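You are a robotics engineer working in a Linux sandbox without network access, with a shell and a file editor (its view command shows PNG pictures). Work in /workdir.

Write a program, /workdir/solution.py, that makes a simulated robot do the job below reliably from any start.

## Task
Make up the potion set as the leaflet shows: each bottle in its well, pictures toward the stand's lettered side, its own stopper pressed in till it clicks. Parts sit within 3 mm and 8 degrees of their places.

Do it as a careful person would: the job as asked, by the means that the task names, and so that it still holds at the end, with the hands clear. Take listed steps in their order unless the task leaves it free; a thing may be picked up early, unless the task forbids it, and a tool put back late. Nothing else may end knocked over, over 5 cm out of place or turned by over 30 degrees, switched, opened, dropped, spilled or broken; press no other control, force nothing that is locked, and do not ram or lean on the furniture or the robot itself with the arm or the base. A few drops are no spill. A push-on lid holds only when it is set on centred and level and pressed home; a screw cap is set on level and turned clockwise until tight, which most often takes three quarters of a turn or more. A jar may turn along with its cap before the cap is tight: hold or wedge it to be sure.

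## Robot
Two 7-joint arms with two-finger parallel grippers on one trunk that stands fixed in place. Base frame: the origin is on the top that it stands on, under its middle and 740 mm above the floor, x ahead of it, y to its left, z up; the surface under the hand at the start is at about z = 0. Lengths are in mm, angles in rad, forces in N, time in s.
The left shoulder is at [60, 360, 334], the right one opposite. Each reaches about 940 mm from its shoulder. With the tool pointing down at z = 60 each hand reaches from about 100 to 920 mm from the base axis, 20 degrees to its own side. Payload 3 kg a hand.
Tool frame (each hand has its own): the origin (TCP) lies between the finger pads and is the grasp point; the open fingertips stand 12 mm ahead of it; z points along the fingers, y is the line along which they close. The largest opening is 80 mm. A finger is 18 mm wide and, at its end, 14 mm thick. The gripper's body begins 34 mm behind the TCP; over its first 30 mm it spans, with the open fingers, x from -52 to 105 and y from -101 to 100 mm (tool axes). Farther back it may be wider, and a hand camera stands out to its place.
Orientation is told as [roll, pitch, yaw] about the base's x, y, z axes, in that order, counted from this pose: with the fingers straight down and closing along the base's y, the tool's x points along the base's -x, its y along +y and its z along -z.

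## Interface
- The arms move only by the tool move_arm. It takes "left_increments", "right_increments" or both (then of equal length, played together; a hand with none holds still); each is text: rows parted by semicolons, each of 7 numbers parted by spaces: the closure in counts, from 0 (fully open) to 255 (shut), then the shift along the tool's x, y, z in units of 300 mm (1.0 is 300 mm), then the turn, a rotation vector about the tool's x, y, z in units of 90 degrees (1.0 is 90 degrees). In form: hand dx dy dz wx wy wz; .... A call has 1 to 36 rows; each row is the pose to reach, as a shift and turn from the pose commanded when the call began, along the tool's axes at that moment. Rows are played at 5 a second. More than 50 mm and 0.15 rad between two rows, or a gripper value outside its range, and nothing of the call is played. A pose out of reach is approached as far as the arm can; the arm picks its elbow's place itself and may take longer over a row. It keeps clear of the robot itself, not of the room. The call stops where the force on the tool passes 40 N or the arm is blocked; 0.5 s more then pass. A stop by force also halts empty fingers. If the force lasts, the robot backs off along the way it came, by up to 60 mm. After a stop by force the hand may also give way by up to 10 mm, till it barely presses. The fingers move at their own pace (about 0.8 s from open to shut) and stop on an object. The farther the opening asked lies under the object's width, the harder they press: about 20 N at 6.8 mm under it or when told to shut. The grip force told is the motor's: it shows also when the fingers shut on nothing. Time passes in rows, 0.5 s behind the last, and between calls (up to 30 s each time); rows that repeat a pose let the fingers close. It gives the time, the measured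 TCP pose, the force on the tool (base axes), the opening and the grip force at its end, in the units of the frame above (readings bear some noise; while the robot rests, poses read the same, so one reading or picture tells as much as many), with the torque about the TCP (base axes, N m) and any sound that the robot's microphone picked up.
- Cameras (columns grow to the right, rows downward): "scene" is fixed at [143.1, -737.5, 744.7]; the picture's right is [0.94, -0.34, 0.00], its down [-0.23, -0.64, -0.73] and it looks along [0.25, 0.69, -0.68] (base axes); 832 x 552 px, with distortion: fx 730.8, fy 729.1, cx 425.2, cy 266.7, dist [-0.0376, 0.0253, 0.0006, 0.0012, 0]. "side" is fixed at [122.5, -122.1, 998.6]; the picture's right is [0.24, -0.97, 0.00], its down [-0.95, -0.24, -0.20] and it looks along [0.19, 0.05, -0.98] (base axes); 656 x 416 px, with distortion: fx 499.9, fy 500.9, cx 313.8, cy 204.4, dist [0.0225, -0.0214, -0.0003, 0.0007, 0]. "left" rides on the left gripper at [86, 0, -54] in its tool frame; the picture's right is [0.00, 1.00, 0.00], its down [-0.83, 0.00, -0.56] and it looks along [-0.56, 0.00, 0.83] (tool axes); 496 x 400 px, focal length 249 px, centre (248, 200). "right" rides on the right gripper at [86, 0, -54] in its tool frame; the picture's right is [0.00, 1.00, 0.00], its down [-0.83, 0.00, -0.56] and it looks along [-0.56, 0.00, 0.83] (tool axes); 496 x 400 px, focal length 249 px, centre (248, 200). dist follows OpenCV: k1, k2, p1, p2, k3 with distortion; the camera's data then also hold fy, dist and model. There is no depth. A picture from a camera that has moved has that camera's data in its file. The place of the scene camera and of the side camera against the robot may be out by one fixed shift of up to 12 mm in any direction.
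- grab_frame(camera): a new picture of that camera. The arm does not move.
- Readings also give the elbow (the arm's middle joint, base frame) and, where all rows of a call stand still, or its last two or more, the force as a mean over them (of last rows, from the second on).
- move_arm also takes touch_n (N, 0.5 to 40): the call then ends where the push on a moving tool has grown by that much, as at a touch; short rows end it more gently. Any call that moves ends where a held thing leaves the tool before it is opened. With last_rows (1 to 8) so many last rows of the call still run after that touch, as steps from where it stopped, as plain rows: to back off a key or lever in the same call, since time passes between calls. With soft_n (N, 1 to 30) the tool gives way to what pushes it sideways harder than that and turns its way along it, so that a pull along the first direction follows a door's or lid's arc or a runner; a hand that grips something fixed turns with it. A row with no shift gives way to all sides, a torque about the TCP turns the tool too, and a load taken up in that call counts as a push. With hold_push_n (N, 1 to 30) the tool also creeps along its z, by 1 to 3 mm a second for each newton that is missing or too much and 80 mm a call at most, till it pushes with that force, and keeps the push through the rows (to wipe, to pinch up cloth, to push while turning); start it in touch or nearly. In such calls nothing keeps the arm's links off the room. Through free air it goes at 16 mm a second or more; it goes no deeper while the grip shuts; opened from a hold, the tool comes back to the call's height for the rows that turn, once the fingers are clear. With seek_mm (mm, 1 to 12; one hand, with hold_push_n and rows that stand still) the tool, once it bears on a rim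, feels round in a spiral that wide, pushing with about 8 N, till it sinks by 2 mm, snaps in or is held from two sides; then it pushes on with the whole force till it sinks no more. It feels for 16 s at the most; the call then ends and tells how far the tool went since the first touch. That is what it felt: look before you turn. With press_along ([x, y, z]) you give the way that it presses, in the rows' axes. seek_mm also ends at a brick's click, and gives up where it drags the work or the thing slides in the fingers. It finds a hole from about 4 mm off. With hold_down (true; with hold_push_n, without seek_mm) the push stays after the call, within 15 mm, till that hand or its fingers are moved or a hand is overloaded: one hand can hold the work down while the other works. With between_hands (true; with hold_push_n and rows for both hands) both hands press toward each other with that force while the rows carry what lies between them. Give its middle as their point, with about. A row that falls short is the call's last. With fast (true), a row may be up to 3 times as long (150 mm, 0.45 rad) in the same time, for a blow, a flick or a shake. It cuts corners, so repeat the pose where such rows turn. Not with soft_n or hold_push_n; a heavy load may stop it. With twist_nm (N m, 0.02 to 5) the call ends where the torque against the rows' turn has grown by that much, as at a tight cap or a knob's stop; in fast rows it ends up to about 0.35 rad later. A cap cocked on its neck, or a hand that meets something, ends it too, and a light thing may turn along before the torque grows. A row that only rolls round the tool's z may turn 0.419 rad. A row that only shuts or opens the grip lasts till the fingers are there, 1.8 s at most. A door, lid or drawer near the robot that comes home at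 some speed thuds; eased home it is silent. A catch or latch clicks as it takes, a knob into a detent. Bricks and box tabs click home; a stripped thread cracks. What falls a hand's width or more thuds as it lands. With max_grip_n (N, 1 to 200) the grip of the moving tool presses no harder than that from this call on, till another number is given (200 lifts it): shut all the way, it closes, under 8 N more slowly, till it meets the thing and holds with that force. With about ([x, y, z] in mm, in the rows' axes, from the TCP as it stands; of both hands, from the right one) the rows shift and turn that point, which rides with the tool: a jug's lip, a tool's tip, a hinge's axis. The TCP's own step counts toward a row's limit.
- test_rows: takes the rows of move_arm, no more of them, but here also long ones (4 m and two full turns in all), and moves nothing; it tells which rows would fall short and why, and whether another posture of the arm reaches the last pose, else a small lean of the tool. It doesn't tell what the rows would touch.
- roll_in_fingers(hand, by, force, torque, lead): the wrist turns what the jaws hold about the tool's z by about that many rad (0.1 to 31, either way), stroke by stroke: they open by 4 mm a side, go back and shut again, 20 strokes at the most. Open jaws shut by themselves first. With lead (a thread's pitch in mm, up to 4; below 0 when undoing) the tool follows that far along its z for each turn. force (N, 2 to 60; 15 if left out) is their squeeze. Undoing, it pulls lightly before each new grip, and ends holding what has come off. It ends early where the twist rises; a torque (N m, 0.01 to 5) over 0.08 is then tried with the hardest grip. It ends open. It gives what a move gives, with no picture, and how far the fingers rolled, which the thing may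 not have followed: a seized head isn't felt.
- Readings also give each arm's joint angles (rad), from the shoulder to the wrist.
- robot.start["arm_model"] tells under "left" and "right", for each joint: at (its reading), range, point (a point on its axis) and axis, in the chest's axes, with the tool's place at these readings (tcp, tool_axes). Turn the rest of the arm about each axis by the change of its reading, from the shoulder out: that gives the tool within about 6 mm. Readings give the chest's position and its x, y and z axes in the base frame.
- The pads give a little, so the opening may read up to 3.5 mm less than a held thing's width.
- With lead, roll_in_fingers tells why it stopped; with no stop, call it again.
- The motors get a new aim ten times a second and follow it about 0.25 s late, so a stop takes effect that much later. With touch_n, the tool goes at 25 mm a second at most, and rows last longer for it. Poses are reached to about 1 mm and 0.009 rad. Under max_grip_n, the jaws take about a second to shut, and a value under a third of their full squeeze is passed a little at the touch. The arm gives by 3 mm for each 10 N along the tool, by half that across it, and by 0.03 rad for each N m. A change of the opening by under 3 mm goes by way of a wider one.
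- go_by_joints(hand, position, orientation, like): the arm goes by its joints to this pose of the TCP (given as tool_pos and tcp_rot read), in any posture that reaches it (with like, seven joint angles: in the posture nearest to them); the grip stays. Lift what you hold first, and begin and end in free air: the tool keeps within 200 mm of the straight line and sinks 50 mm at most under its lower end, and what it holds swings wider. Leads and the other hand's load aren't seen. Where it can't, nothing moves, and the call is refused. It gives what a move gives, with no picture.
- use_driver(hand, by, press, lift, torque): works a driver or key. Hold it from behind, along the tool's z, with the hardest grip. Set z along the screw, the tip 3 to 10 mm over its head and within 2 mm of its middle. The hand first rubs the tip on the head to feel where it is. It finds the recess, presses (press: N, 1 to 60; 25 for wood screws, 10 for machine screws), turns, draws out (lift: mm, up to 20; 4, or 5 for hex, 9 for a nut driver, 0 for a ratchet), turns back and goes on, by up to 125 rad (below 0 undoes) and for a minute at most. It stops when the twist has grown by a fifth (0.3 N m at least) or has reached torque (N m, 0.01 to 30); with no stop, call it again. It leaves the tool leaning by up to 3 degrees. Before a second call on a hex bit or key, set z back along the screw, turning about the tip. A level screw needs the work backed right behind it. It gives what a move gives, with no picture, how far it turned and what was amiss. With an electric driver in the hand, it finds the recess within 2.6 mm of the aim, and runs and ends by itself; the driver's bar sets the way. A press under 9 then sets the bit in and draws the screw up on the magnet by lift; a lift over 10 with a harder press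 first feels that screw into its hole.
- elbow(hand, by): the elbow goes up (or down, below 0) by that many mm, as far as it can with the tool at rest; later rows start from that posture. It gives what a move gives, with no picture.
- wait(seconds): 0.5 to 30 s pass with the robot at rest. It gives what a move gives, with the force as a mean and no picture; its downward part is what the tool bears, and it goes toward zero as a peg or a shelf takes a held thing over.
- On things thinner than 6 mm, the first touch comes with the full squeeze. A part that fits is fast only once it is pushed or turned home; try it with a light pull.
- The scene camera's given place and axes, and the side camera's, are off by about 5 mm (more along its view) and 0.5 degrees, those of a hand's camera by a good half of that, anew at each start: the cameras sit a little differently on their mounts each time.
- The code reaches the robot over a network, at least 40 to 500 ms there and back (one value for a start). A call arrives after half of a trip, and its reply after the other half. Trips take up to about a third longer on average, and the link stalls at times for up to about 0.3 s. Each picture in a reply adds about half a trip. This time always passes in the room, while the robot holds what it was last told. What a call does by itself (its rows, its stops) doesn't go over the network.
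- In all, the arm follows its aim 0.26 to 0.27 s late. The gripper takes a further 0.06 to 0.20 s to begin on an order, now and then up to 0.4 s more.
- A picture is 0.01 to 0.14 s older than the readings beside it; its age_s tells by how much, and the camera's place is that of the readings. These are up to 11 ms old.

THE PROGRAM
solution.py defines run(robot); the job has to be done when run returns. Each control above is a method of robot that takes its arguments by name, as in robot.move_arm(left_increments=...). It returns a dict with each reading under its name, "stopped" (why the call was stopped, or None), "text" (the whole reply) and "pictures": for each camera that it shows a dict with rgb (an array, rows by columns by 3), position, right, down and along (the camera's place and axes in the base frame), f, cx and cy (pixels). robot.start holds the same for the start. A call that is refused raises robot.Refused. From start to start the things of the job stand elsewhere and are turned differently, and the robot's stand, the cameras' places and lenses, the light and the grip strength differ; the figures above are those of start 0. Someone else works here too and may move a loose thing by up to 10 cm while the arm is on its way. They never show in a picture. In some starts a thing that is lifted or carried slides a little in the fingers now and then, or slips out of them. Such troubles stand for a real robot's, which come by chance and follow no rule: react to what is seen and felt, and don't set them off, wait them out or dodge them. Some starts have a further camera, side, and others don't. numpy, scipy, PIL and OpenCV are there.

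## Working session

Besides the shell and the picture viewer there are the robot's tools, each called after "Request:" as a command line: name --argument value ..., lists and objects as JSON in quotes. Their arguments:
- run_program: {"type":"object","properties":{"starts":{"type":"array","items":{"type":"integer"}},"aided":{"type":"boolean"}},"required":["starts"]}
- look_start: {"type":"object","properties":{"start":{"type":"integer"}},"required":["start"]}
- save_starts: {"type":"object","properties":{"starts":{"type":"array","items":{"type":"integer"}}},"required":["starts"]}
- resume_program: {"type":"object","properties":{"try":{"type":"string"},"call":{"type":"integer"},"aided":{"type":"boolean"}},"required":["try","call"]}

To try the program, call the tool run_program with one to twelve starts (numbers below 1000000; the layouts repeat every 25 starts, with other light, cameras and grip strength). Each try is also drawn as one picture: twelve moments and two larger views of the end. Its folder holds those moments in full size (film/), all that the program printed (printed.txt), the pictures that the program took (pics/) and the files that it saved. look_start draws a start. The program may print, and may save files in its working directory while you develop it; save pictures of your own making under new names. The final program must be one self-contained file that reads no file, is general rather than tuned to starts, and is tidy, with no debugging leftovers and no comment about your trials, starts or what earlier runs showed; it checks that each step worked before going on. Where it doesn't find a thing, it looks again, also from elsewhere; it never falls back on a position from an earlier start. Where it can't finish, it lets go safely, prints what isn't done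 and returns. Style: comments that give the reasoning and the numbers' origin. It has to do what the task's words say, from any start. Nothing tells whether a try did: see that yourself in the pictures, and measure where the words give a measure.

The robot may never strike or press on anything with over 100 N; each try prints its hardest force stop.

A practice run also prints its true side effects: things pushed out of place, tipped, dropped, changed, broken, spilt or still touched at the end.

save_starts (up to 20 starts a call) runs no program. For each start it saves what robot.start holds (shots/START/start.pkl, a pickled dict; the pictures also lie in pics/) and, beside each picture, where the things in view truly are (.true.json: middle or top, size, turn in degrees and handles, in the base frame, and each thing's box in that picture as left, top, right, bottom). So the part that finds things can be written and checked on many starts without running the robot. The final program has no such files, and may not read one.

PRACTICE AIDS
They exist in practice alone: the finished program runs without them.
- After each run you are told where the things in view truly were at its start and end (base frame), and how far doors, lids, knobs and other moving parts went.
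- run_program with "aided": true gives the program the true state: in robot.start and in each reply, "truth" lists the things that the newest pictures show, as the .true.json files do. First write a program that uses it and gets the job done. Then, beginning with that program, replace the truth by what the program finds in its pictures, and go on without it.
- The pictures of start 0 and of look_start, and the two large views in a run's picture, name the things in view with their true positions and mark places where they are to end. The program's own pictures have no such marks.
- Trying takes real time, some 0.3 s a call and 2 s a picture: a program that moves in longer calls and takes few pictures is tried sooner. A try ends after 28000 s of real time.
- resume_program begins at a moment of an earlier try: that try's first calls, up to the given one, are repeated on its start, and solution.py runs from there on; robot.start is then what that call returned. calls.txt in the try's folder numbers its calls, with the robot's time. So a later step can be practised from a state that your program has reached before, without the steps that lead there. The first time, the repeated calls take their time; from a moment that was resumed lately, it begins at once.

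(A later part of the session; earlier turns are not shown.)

Request:
run_program --starts '[6000,6002,6004,6006,6008,6010,6012,6014,6016,6018,6020,6022]' --aided false

```text
start 6000: the program ran to its end; ended at 689 s after 447 calls; force stops 0; side effects: none; picture: runs/037_start6000/film.png
truly, at the start (base frame, mm): potion stand middle [366.0, -97.0, 10.0], turned -90.0 degrees; round potion bottle middle [294.0, -104.0, 35.0], turned -86.0 degrees; square potion bottle middle [454.0, -150.0, 35.0], turned 37.0 degrees; six-sided potion bottle middle [204.0, -17.0, 35.0], turned -129.0 degrees; oval potion bottle middle [300.0, -306.0, 35.0], turned -60.0 degrees; toadstool stopper middle [169.0, 64.0, 20.0], turned 127.0 degrees; pumpkin stopper middle [229.0, 78.0, 21.0], turned 157.0 degrees; crystal stopper middle [162.0, -227.0, 25.0], turned 154.0 degrees; eyeball stopper middle [520.0, -27.0, 20.0], turned 167.0 degrees; leaflet middle [657.0, -171.0, 133.0], turned -91.0 degrees; ghost shade middle [396.0, 253.0, 48.0], turned -100.0 degrees; leaflet middle [645.0, 383.0, 133.0], turned -90.0 degrees; witch hat middle [281.0, 268.0, 23.0], turned -90.0 degrees
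truly, at the end (base frame, mm): potion stand middle [365.0, -97.0, 10.0], turned -90.0 degrees; round potion bottle middle [364.0, -68.0, 39.0], turned -93.0 degrees; square potion bottle middle [364.0, -181.0, 39.0], turned -90.0 degrees; six-sided potion bottle middle [365.0, -12.0, 39.0], turned -90.0 degrees; oval potion bottle middle [364.0, -125.0, 39.0], turned -90.0 degrees; toadstool stopper middle [364.0, -68.0, 85.0], turned 124.0 degrees; pumpkin stopper middle [364.0, -181.0, 86.0], turned 127.0 degrees; crystal stopper middle [365.0, -12.0, 90.0], turned 151.0 degrees; eyeball stopper middle [364.0, -125.0, 85.0], turned -82.0 degrees
Setback: the eyeball stopper slipped from the fingers.
The potion set is made up.

start 6002: the program ran to its end; ended at 635 s after 409 calls; force stops 0; side effects: none; picture: runs/037_start6002/film.png
truly, at the start (base frame, mm): potion stand middle [414.0, -194.0, 10.0], turned -107.0 degrees; round potion bottle middle [140.0, 117.0, 35.0], turned 53.0 degrees; square potion bottle middle [473.0, 104.0, 35.0], turned 165.0 degrees; six-sided potion bottle middle [391.0, 46.0, 35.0], turned -166.0 degrees; oval potion bottle middle [315.0, 103.0, 35.0], turned 84.0 degrees; toadstool stopper middle [247.0, 111.0, 20.0], turned 148.0 degrees; pumpkin stopper middle [298.0, -65.0, 21.0], turned 125.0 degrees; crystal stopper middle [262.0, -317.0, 10.0], turned 71.0 degrees; eyeball stopper middle [330.0, -353.0, 20.0], turned 132.0 degrees; leaflet middle [661.0, -87.0, 133.0], turned -91.0 degrees; leaflet middle [645.0, 383.0, 133.0], turned -90.0 degrees; ghost shade middle [396.0, 253.0, 48.0], turned -100.0 degrees
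truly, at the end (base frame, mm): potion stand middle [411.0, -197.0, 10.0], turned -107.0 degrees; round potion bottle middle [420.0, -170.0, 39.0], turned -109.0 degrees; square potion bottle middle [385.0, -276.0, 39.0], turned -107.0 degrees; six-sided potion bottle middle [436.0, -116.0, 39.0], turned -108.0 degrees; oval potion bottle middle [402.0, -223.0, 39.0], turned -108.0 degrees; toadstool stopper middle [420.0, -170.0, 85.0], turned 143.0 degrees; pumpkin stopper middle [385.0, -276.0, 86.0], turned 122.0 degrees; crystal stopper middle [436.0, -116.0, 90.0], turned -113.0 degrees; eyeball stopper middle [402.0, -223.0, 85.0], turned 143.0 degrees
The potion set is made up.

start 6004: the program ran to its end; ended at 511 s after 329 calls; force stops 0; side effects: none; picture: runs/037_start6004/film.png
truly, at the start (base frame, mm): potion stand middle [421.0, -220.0, 10.0], turned 72.0 degrees; round potion bottle middle [255.0, 43.0, 35.0], turned -102.0 degrees; square potion bottle middle [458.0, 125.0, 35.0], turned -101.0 degrees; six-sided potion bottle middle [348.0, 161.0, 35.0], turned 137.0 degrees; oval potion bottle middle [433.0, 37.0, 35.0], turned -84.0 degrees; toadstool stopper middle [188.0, -198.0, 20.0], turned -111.0 degrees; pumpkin stopper middle [158.0, 39.0, 21.0], turned -101.0 degrees; crystal stopper middle [301.0, -39.0, 25.0], turned -19.0 degrees; eyeball stopper middle [317.0, -103.0, 20.0], turned -151.0 degrees; leaflet middle [668.0, -61.0, 133.0], turned -89.0 degrees; ghost shade middle [396.0, 253.0, 48.0], turned -100.0 degrees; leaflet middle [645.0, 383.0, 133.0], turned -90.0 degrees; witch hat middle [281.0, 268.0, 23.0], turned -90.0 degrees; night light base middle [361.0, 383.0, 15.0], turned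 -90.0 degrees
truly, at the end (base frame, mm): potion stand middle [418.0, -225.0, 10.0], turned 71.0 degrees; round potion bottle middle [409.0, -251.0, 39.0], turned 71.0 degrees; square potion bottle middle [445.0, -145.0, 39.0], turned 71.0 degrees; six-sided potion bottle middle [392.0, -304.0, 39.0], turned 71.0 degrees; oval potion bottle middle [428.0, -199.0, 39.0], turned 69.0 degrees; toadstool stopper middle [409.0, -251.0, 85.0], turned -97.0 degrees; pumpkin stopper middle [445.0, -145.0, 86.0], turned -58.0 degrees; crystal stopper middle [392.0, -304.0, 90.0], turned -19.0 degrees; eyeball stopper middle [428.0, -199.0, 85.0], turned -140.0 degrees
The potion set is made up.

start 6006: the program ran to its end; ended at 472 s after 307 calls; force stops 0; side effects: none; picture: runs/037_start6006/film.png
truly, at the start (base frame, mm): potion stand middle [362.0, -190.0, 10.0], turned -106.0 degrees; round potion bottle middle [341.0, 91.0, 35.0], turned 9.0 degrees; square potion bottle middle [326.0, -7.0, 35.0], turned -29.0 degrees; six-sided potion bottle middle [155.0, -161.0, 35.0], turned -12.0 degrees; oval potion bottle middle [191.0, -245.0, 35.0], turned -92.0 degrees; toadstool stopper middle [88.0, -208.0, 20.0], turned 91.0 degrees; pumpkin stopper middle [266.0, -329.0, 21.0], turned 154.0 degrees; crystal stopper middle [251.0, 21.0, 25.0], turned -122.0 degrees; eyeball stopper middle [391.0, 24.0, 20.0], turned -157.0 degrees; leaflet middle [633.0, -202.0, 133.0], turned -88.0 degrees; ghost shade middle [396.0, 203.0, 48.0], turned -100.0 degrees; leaflet middle [645.0, 333.0, 133.0], turned -90.0 degrees
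truly, at the end (base frame, mm): potion stand middle [363.0, -190.0, 10.0], turned -107.0 degrees; round potion bottle middle [371.0, -164.0, 39.0], turned -107.0 degrees; square potion bottle middle [340.0, -270.0, 39.0], turned -107.0 degrees; six-sided potion bottle middle [387.0, -109.0, 39.0], turned -107.0 degrees; oval potion bottle middle [355.0, -217.0, 39.0], turned -107.0 degrees; toadstool stopper middle [371.0, -164.0, 85.0], turned 15.0 degrees; pumpkin stopper middle [340.0, -270.0, 86.0], turned 153.0 degrees; crystal stopper middle [387.0, -109.0, 90.0], turned -137.0 degrees; eyeball stopper middle [355.0, -217.0, 85.0], turned -159.0 degrees
The potion set is made up.

start 6008: the program ran to its end; ended at 709 s after 428 calls; force stops 0; side effects: none; picture: runs/037_start6008/film.png
truly, at the start (base frame, mm): potion stand middle [368.0, -163.0, 10.0], turned -89.0 degrees; round potion bottle middle [439.0, -179.0, 35.0], turned -16.0 degrees; square potion bottle middle [322.0, 75.0, 35.0], turned -33.0 degrees; six-sided potion bottle middle [442.0, -294.0, 35.0], turned -157.0 degrees; oval potion bottle middle [247.0, 4.0, 35.0], turned 42.0 degrees; toadstool stopper middle [260.0, -176.0, 20.0], turned -142.0 degrees; pumpkin stopper middle [462.0, -68.0, 21.0], turned -31.0 degrees; crystal stopper middle [176.0, -200.0, 25.0], turned -37.0 degrees; eyeball stopper middle [415.0, -1.0, 20.0], turned 98.0 degrees; leaflet middle [645.0, 283.0, 133.0], turned -90.0 degrees; ghost shade middle [396.0, 153.0, 48.0], turned -100.0 degrees; leaflet middle [616.0, -164.0, 133.0], turned -96.0 degrees; night light base middle [361.0, 283.0, 15.0], turned -90.0 degrees; witch hat middle [281.0, 168.0, 23.0], turned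 -90.0 degrees
truly, at the end (base frame, mm): potion stand middle [374.0, -176.0, 10.0], turned -94.0 degrees; round potion bottle middle [376.0, -149.0, 39.0], turned -94.0 degrees; square potion bottle middle [368.0, -260.0, 39.0], turned -93.0 degrees; six-sided potion bottle middle [379.0, -93.0, 39.0], turned -94.0 degrees; oval potion bottle middle [372.0, -204.0, 39.0], turned -93.0 degrees; toadstool stopper middle [376.0, -149.0, 85.0], turned -26.0 degrees; pumpkin stopper middle [368.0, -260.0, 86.0], turned -49.0 degrees; crystal stopper middle [379.0, -93.0, 90.0], turned -34.0 degrees; eyeball stopper middle [372.0, -204.0, 85.0], turned 4.0 degrees
Setback: the stand is not where it was.
The potion set is made up.

start 6010: the program ran to its end; ended at 586 s after 399 calls; force stops 0; side effects: none; picture: runs/037_start6010/film.png
truly, at the start (base frame, mm): potion stand middle [368.0, -98.0, 10.0], turned -89.0 degrees; round potion bottle middle [92.0, -46.0, 35.0], turned -14.0 degrees; square potion bottle middle [214.0, -76.0, 35.0], turned -136.0 degrees; six-sided potion bottle middle [103.0, -213.0, 35.0], turned -18.0 degrees; oval potion bottle middle [287.0, 94.0, 35.0], turned 138.0 degrees; toadstool stopper middle [278.0, -85.0, 20.0], turned -1.0 degrees; pumpkin stopper middle [461.0, -129.0, 21.0], turned -78.0 degrees; crystal stopper middle [197.0, -178.0, 25.0], turned 0.0 degrees; eyeball stopper middle [406.0, -277.0, 20.0], turned 56.0 degrees; leaflet middle [601.0, -244.0, 133.0], turned -91.0 degrees; leaflet middle [645.0, 333.0, 133.0], turned -90.0 degrees; ghost shade middle [396.0, 203.0, 48.0], turned -100.0 degrees
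truly, at the end (base frame, mm): potion stand middle [368.0, -96.0, 10.0], turned -90.0 degrees; round potion bottle middle [368.0, -67.0, 39.0], turned -89.0 degrees; square potion bottle middle [369.0, -180.0, 39.0], turned -90.0 degrees; six-sided potion bottle middle [368.0, -12.0, 39.0], turned -89.0 degrees; oval potion bottle middle [368.0, -124.0, 39.0], turned -91.0 degrees; toadstool stopper middle [368.0, -67.0, 85.0], turned 31.0 degrees; pumpkin stopper middle [369.0, -180.0, 86.0], turned 12.0 degrees; crystal stopper middle [368.0, -12.0, 90.0], turned -30.0 degrees; eyeball stopper middle [368.0, -124.0, 85.0], turned 56.0 degrees
The potion set is made up.

start 6012: the program ran to its end; ended at 1245 s after 798 calls; force stops 0; side effects: none; picture: runs/037_start6012/film.png
truly, at the start (base frame, mm): potion stand middle [425.0, -215.0, 10.0], turned -79.0 degrees; round potion bottle middle [436.0, 97.0, 35.0], turned 10.0 degrees; square potion bottle middle [495.0, 89.0, 35.0], turned 162.0 degrees; six-sided potion bottle middle [330.0, -29.0, 35.0], turned 80.0 degrees; oval potion bottle middle [143.0, -42.0, 35.0], turned -47.0 degrees; toadstool stopper middle [336.0, -192.0, 20.0], turned -108.0 degrees; pumpkin stopper middle [368.0, 168.0, 21.0], turned -90.0 degrees; crystal stopper middle [266.0, -7.0, 25.0], turned -44.0 degrees; eyeball stopper middle [237.0, 78.0, 20.0], turned 14.0 degrees; leaflet middle [662.0, -135.0, 133.0], turned -85.0 degrees; leaflet middle [645.0, 383.0, 133.0], turned -90.0 degrees; ghost shade middle [396.0, 253.0, 48.0], turned -100.0 degrees; night light base middle [361.0, 383.0, 15.0], turned -90.0 degrees; witch hat middle [281.0, 268.0, 23.0], turned -90.0 degrees
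truly, at the end (base frame, mm): potion stand middle [424.0, -215.0, 10.0], turned -79.0 degrees; round potion bottle middle [418.0, -188.0, 39.0], turned -79.0 degrees; square potion bottle middle [440.0, -298.0, 39.0], turned -79.0 degrees; six-sided potion bottle middle [408.0, -132.0, 39.0], turned -79.0 degrees; oval potion bottle middle [429.0, -242.0, 39.0], turned -76.0 degrees; toadstool stopper middle [418.0, -188.0, 85.0], turned -29.0 degrees; pumpkin stopper middle [440.0, -298.0, 86.0], turned -61.0 degrees; crystal stopper middle [408.0, -132.0, 90.0], turned -49.0 degrees; eyeball stopper middle [429.0, -242.0, 85.0], turned 14.0 degrees
Setback: the square bottle slipped from the fingers.
Setback: the square bottle met nothing where it should sit.
Setback: the square bottle slipped from the fingers.
Setback: the toadstool stopper slipped from the fingers.
Setback: the pumpkin stopper slipped from the fingers.
The potion set is made up.

start 6014: the program ran to its end; ended at 580 s after 360 calls; force stops 0; side effects: none; picture: runs/037_start6014/film.png
truly, at the start (base frame, mm): potion stand middle [404.0, -169.0, 10.0], turned -117.0 degrees; round potion bottle middle [516.0, 181.0, 35.0], turned 67.0 degrees; square potion bottle middle [370.0, -9.0, 35.0], turned -164.0 degrees; six-sided potion bottle middle [195.0, -162.0, 35.0], turned 67.0 degrees; oval potion bottle middle [245.0, 32.0, 35.0], turned 151.0 degrees; toadstool stopper middle [250.0, 96.0, 20.0], turned -27.0 degrees; pumpkin stopper middle [237.0, -330.0, 21.0], turned 51.0 degrees; crystal stopper middle [301.0, -5.0, 25.0], turned 50.0 degrees; eyeball stopper middle [132.0, 82.0, 20.0], turned 42.0 degrees; leaflet middle [664.0, -47.0, 133.0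], turned -91.0 degrees; ghost shade middle [396.0, 303.0, 48.0], turned -100.0 degrees
truly, at the end (base frame, mm): potion stand middle [406.0, -169.0, 10.0], turned -117.0 degrees; round potion bottle middle [418.0, -144.0, 39.0], turned -116.0 degrees; square potion bottle middle [369.0, -244.0, 39.0], turned -117.0 degrees; six-sided potion bottle middle [443.0, -94.0, 39.0], turned -117.0 degrees; oval potion bottle middle [393.0, -194.0, 39.0], turned -116.0 degrees; toadstool stopper middle [418.0, -144.0, 85.0], turned -25.0 degrees; pumpkin stopper middle [369.0, -244.0, 86.0], turned 9.0 degrees; crystal stopper middle [443.0, -94.0, 90.0], turned 64.0 degrees; eyeball stopper middle [393.0, -194.0, 85.0], turned 26.0 degrees
Setback: the eyeball stopper is not where it was.
The potion set is made up.

start 6016: the program ran to its end; ended at 704 s after 392 calls; force stops 0; side effects: none; picture: runs/037_start6016/film.png
truly, at the start (base frame, mm): potion stand middle [357.0, -43.0, 10.0], turned -1.0 degrees; round potion bottle middle [103.0, -127.0, 35.0], turned -44.0 degrees; square potion bottle middle [284.0, 104.0, 35.0], turned -36.0 degrees; six-sided potion bottle middle [188.0, 28.0, 35.0], turned 165.0 degrees; oval potion bottle middle [410.0, 100.0, 35.0], turned -127.0 degrees; toadstool stopper middle [347.0, -234.0, 20.0], turned -171.0 degrees; pumpkin stopper middle [343.0, 92.0, 21.0], turned -20.0 degrees; crystal stopper middle [236.0, -308.0, 25.0], turned 79.0 degrees; eyeball stopper middle [210.0, -74.0, 10.0], turned 14.0 degrees; leaflet middle [595.0, 383.0, 133.0], turned -90.0 degrees; leaflet middle [615.0, -84.0, 133.0], turned -88.0 degrees; ghost shade middle [346.0, 253.0, 48.0], turned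 -100.0 degrees; night light base middle [311.0, 383.0, 15.0], turned -90.0 degrees; witch hat middle [231.0, 268.0, 23.0], turned -90.0 degrees
truly, at the end (base frame, mm): potion stand middle [357.0, -42.0, 10.0], turned -2.0 degrees; round potion bottle middle [329.0, -41.0, 39.0], turned -2.0 degrees; square potion bottle middle [442.0, -45.0, 39.0], turned -2.0 degrees; six-sided potion bottle middle [273.0, -39.0, 39.0], turned -2.0 degrees; oval potion bottle middle [385.0, -43.0, 39.0], turned -2.0 degrees; toadstool stopper middle [329.0, -41.0, 85.0], turned -174.0 degrees; pumpkin stopper middle [442.0, -45.0, 86.0], turned -21.0 degrees; crystal stopper middle [273.0, -39.0, 90.0], turned 89.0 degrees; eyeball stopper middle [385.0, -43.0, 85.0], turned -129.0 degrees
The potion set is made up.

start 6018: the program ran to its end; ended at 1184 s after 660 calls; force stops 0; side effects: none; picture: runs/037_start6018/film.png
truly, at the start (base frame, mm): potion stand middle [293.0, -258.0, 10.0], turned 63.0 degrees; round potion bottle middle [361.0, 36.0, 35.0], turned -17.0 degrees; square potion bottle middle [223.0, 189.0, 35.0], turned 140.0 degrees; six-sided potion bottle middle [86.0, -40.0, 35.0], turned -102.0 degrees; oval potion bottle middle [396.0, -45.0, 35.0], turned -23.0 degrees; toadstool stopper middle [299.0, -86.0, 20.0], turned 8.0 degrees; pumpkin stopper middle [106.0, -99.0, 21.0], turned 17.0 degrees; crystal stopper middle [199.0, -316.0, 10.0], turned -73.0 degrees; eyeball stopper middle [117.0, 41.0, 20.0], turned 105.0 degrees; leaflet middle [629.0, -97.0, 133.0], turned -91.0 degrees; ghost shade middle [346.0, 253.0, 48.0], turned -100.0 degrees; leaflet middle [595.0, 383.0, 133.0], turned -90.0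 degrees
truly, at the end (base frame, mm): potion stand middle [293.0, -259.0, 10.0], turned 63.0 degrees; round potion bottle middle [280.0, -284.0, 39.0], turned 63.0 degrees; square potion bottle middle [330.0, -185.0, 39.0], turned 63.0 degrees; six-sided potion bottle middle [255.0, -334.0, 39.0], turned 62.0 degrees; oval potion bottle middle [305.0, -234.0, 39.0], turned 63.0 degrees; toadstool stopper middle [280.0, -284.0, 85.0], turned 10.0 degrees; pumpkin stopper middle [330.0, -185.0, 86.0], turned 51.0 degrees; crystal stopper middle [255.0, -334.0, 90.0], turned 2.0 degrees; eyeball stopper middle [305.0, -234.0, 85.0], turned 108.0 degrees
Setback: the six-sided bottle is not where it was.
Setback: the crystal stopper slipped from the fingers.
The potion set is made up.

start 6020: the program ran to its end; ended at 484 s after 331 calls; force stops 0; side effects: none; picture: runs/037_start6020/film.png
truly, at the start (base frame, mm): potion stand middle [351.0, -250.0, 10.0], turned 100.0 degrees; round potion bottle middle [366.0, -96.0, 35.0], turned 78.0 degrees; square potion bottle middle [266.0, -39.0, 35.0], turned 180.0 degrees; six-sided potion bottle middle [477.0, -138.0, 35.0], turned -160.0 degrees; oval potion bottle middle [406.0, -405.0, 35.0], turned 143.0 degrees; toadstool stopper middle [156.0, -229.0, 20.0], turned 98.0 degrees; pumpkin stopper middle [349.0, 18.0, 21.0], turned 167.0 degrees; crystal stopper middle [214.0, -29.0, 25.0], turned 74.0 degrees; eyeball stopper middle [105.0, -187.0, 20.0], turned 124.0 degrees; leaflet middle [622.0, -269.0, 133.0], turned -90.0 degrees; ghost shade middle [396.0, 153.0, 48.0], turned -100.0 degrees; leaflet middle [645.0, 283.0, 133.0], turned -90.0 degrees
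truly, at the end (base frame, mm): potion stand middle [350.0, -252.0, 10.0], turned 100.0 degrees; round potion bottle middle [354.0, -279.0, 39.0], turned 102.0 degrees; square potion bottle middle [336.0, -168.0, 39.0], turned 100.0 degrees; six-sided potion bottle middle [364.0, -335.0, 39.0], turned 100.0 degrees; oval potion bottle middle [344.0, -224.0, 39.0], turned 100.0 degrees; toadstool stopper middle [354.0, -279.0, 85.0], turned 109.0 degrees; pumpkin stopper middle [336.0, -168.0, 86.0], turned 162.0 degrees; crystal stopper middle [364.0, -335.0, 90.0], turned 70.0 degrees; eyeball stopper middle [344.0, -224.0, 85.0], turned 162.0 degrees
The potion set is made up.

start 6022: the program ran to its end; ended at 493 s after 320 calls; force stops 0; side effects: none; picture: runs/037_start6022/film.png
truly, at the start (base frame, mm): potion stand middle [392.0, -129.0, 10.0], turned 37.0 degrees; round potion bottle middle [453.0, 30.0, 35.0], turned -121.0 degrees; square potion bottle middle [390.0, 122.0, 35.0], turned -24.0 degrees; six-sided potion bottle middle [248.0, 39.0, 35.0], turned -73.0 degrees; oval potion bottle middle [218.0, -145.0, 35.0], turned 47.0 degrees; toadstool stopper middle [189.0, 19.0, 20.0], turned 10.0 degrees; pumpkin stopper middle [399.0, -282.0, 21.0], turned 144.0 degrees; crystal stopper middle [353.0, 43.0, 25.0], turned 149.0 degrees; eyeball stopper middle [163.0, -202.0, 20.0], turned 85.0 degrees; leaflet middle [657.0, -165.0, 133.0], turned -86.0 degrees; leaflet middle [645.0, 383.0, 133.0], turned -90.0 degrees; ghost shade middle [396.0, 253.0, 48.0], turned -100.0 degrees
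truly, at the end (base frame, mm): potion stand middle [392.0, -129.0, 10.0], turned 37.0 degrees; round potion bottle middle [370.0, -146.0, 39.0], turned 38.0 degrees; square potion bottle middle [460.0, -79.0, 39.0], turned 37.0 degrees; six-sided potion bottle middle [324.0, -179.0, 39.0], turned 37.0 degrees; oval potion bottle middle [415.0, -113.0, 39.0], turned 37.0 degrees; toadstool stopper middle [370.0, -146.0, 85.0], turned 19.0 degrees; pumpkin stopper middle [460.0, -79.0, 86.0], turned 168.0 degrees; crystal stopper middle [324.0, -179.0, 90.0], turned 158.0 degrees; eyeball stopper middle [415.0, -113.0, 85.0], turned 92.0 degrees
The potion set is made up.
```

```bash
cd /workdir; md5sum solution.py final_v2.py; ls runs/037_start6012 runs/037_start6012/film | head -30; cat runs/037_start6012/printed.txt | head -20
```

```text
4562ecd502495289d1afd987bdc6e10b  solution.py
4562ecd502495289d1afd987bdc6e10b  final_v2.py
runs/037_start6012:
calls.txt
film
film.png
pics
printed.txt
solution.py

runs/037_start6012/film:
00_0s.png
01_34s.png
02_71s.png
03_123s.png
04_182s.png
05_253s.png
06_379s.png
07_536s.png
08_778s.png
09_910s.png
10_1086s.png
11_1245s.png
Setback: the square bottle slipped from the fingers.
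Setback: the square bottle met nothing where it should sit.
Setback: the square bottle slipped from the fingers.
Setback: the toadstool stopper slipped from the fingers.
Setback: the pumpkin stopper slipped from the fingers.
The potion set is made up.
```

View /workdir/runs/037_start6012/film.png

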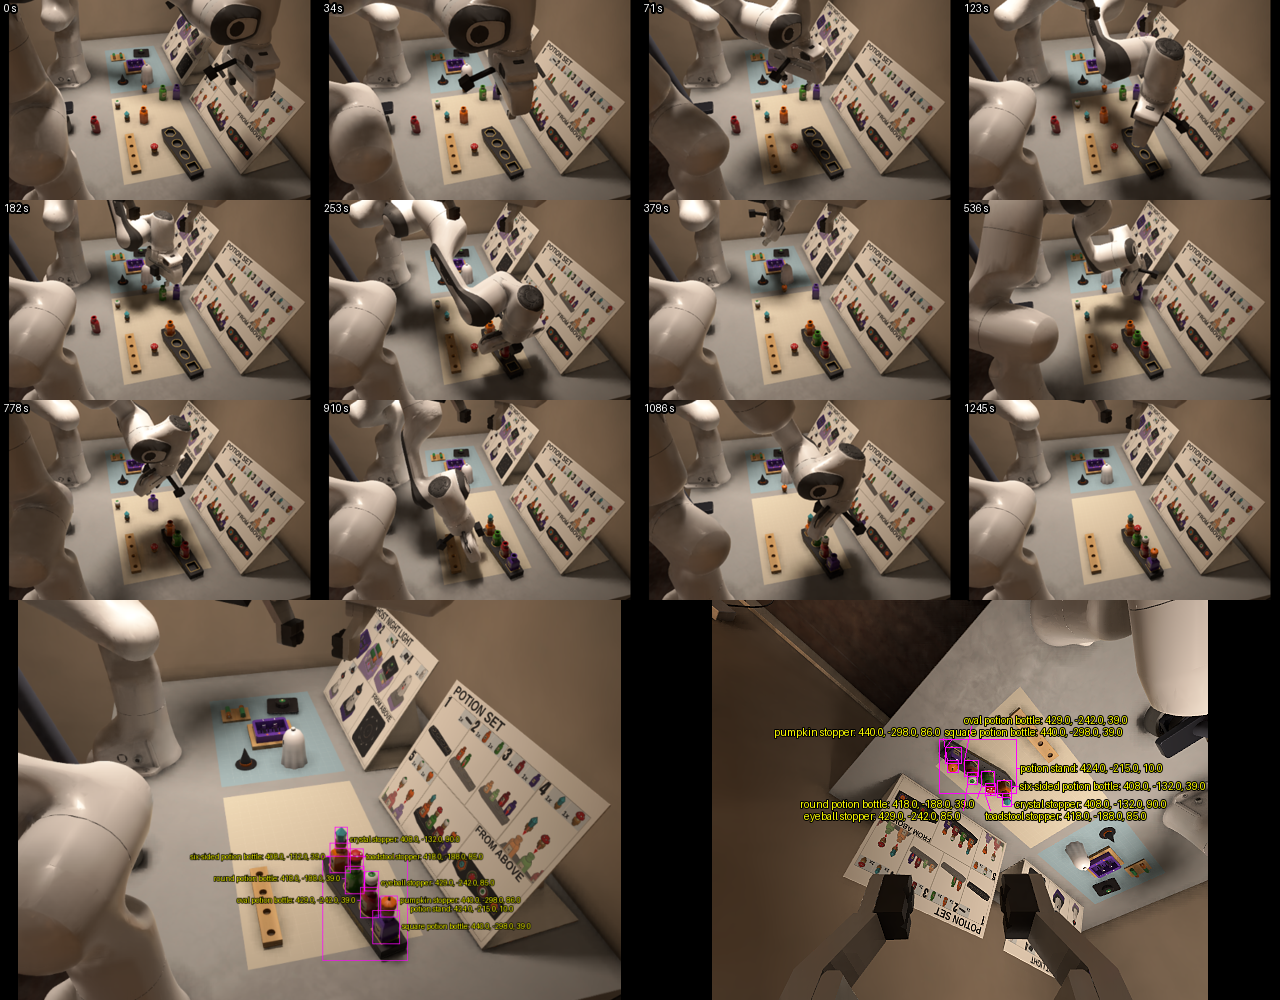

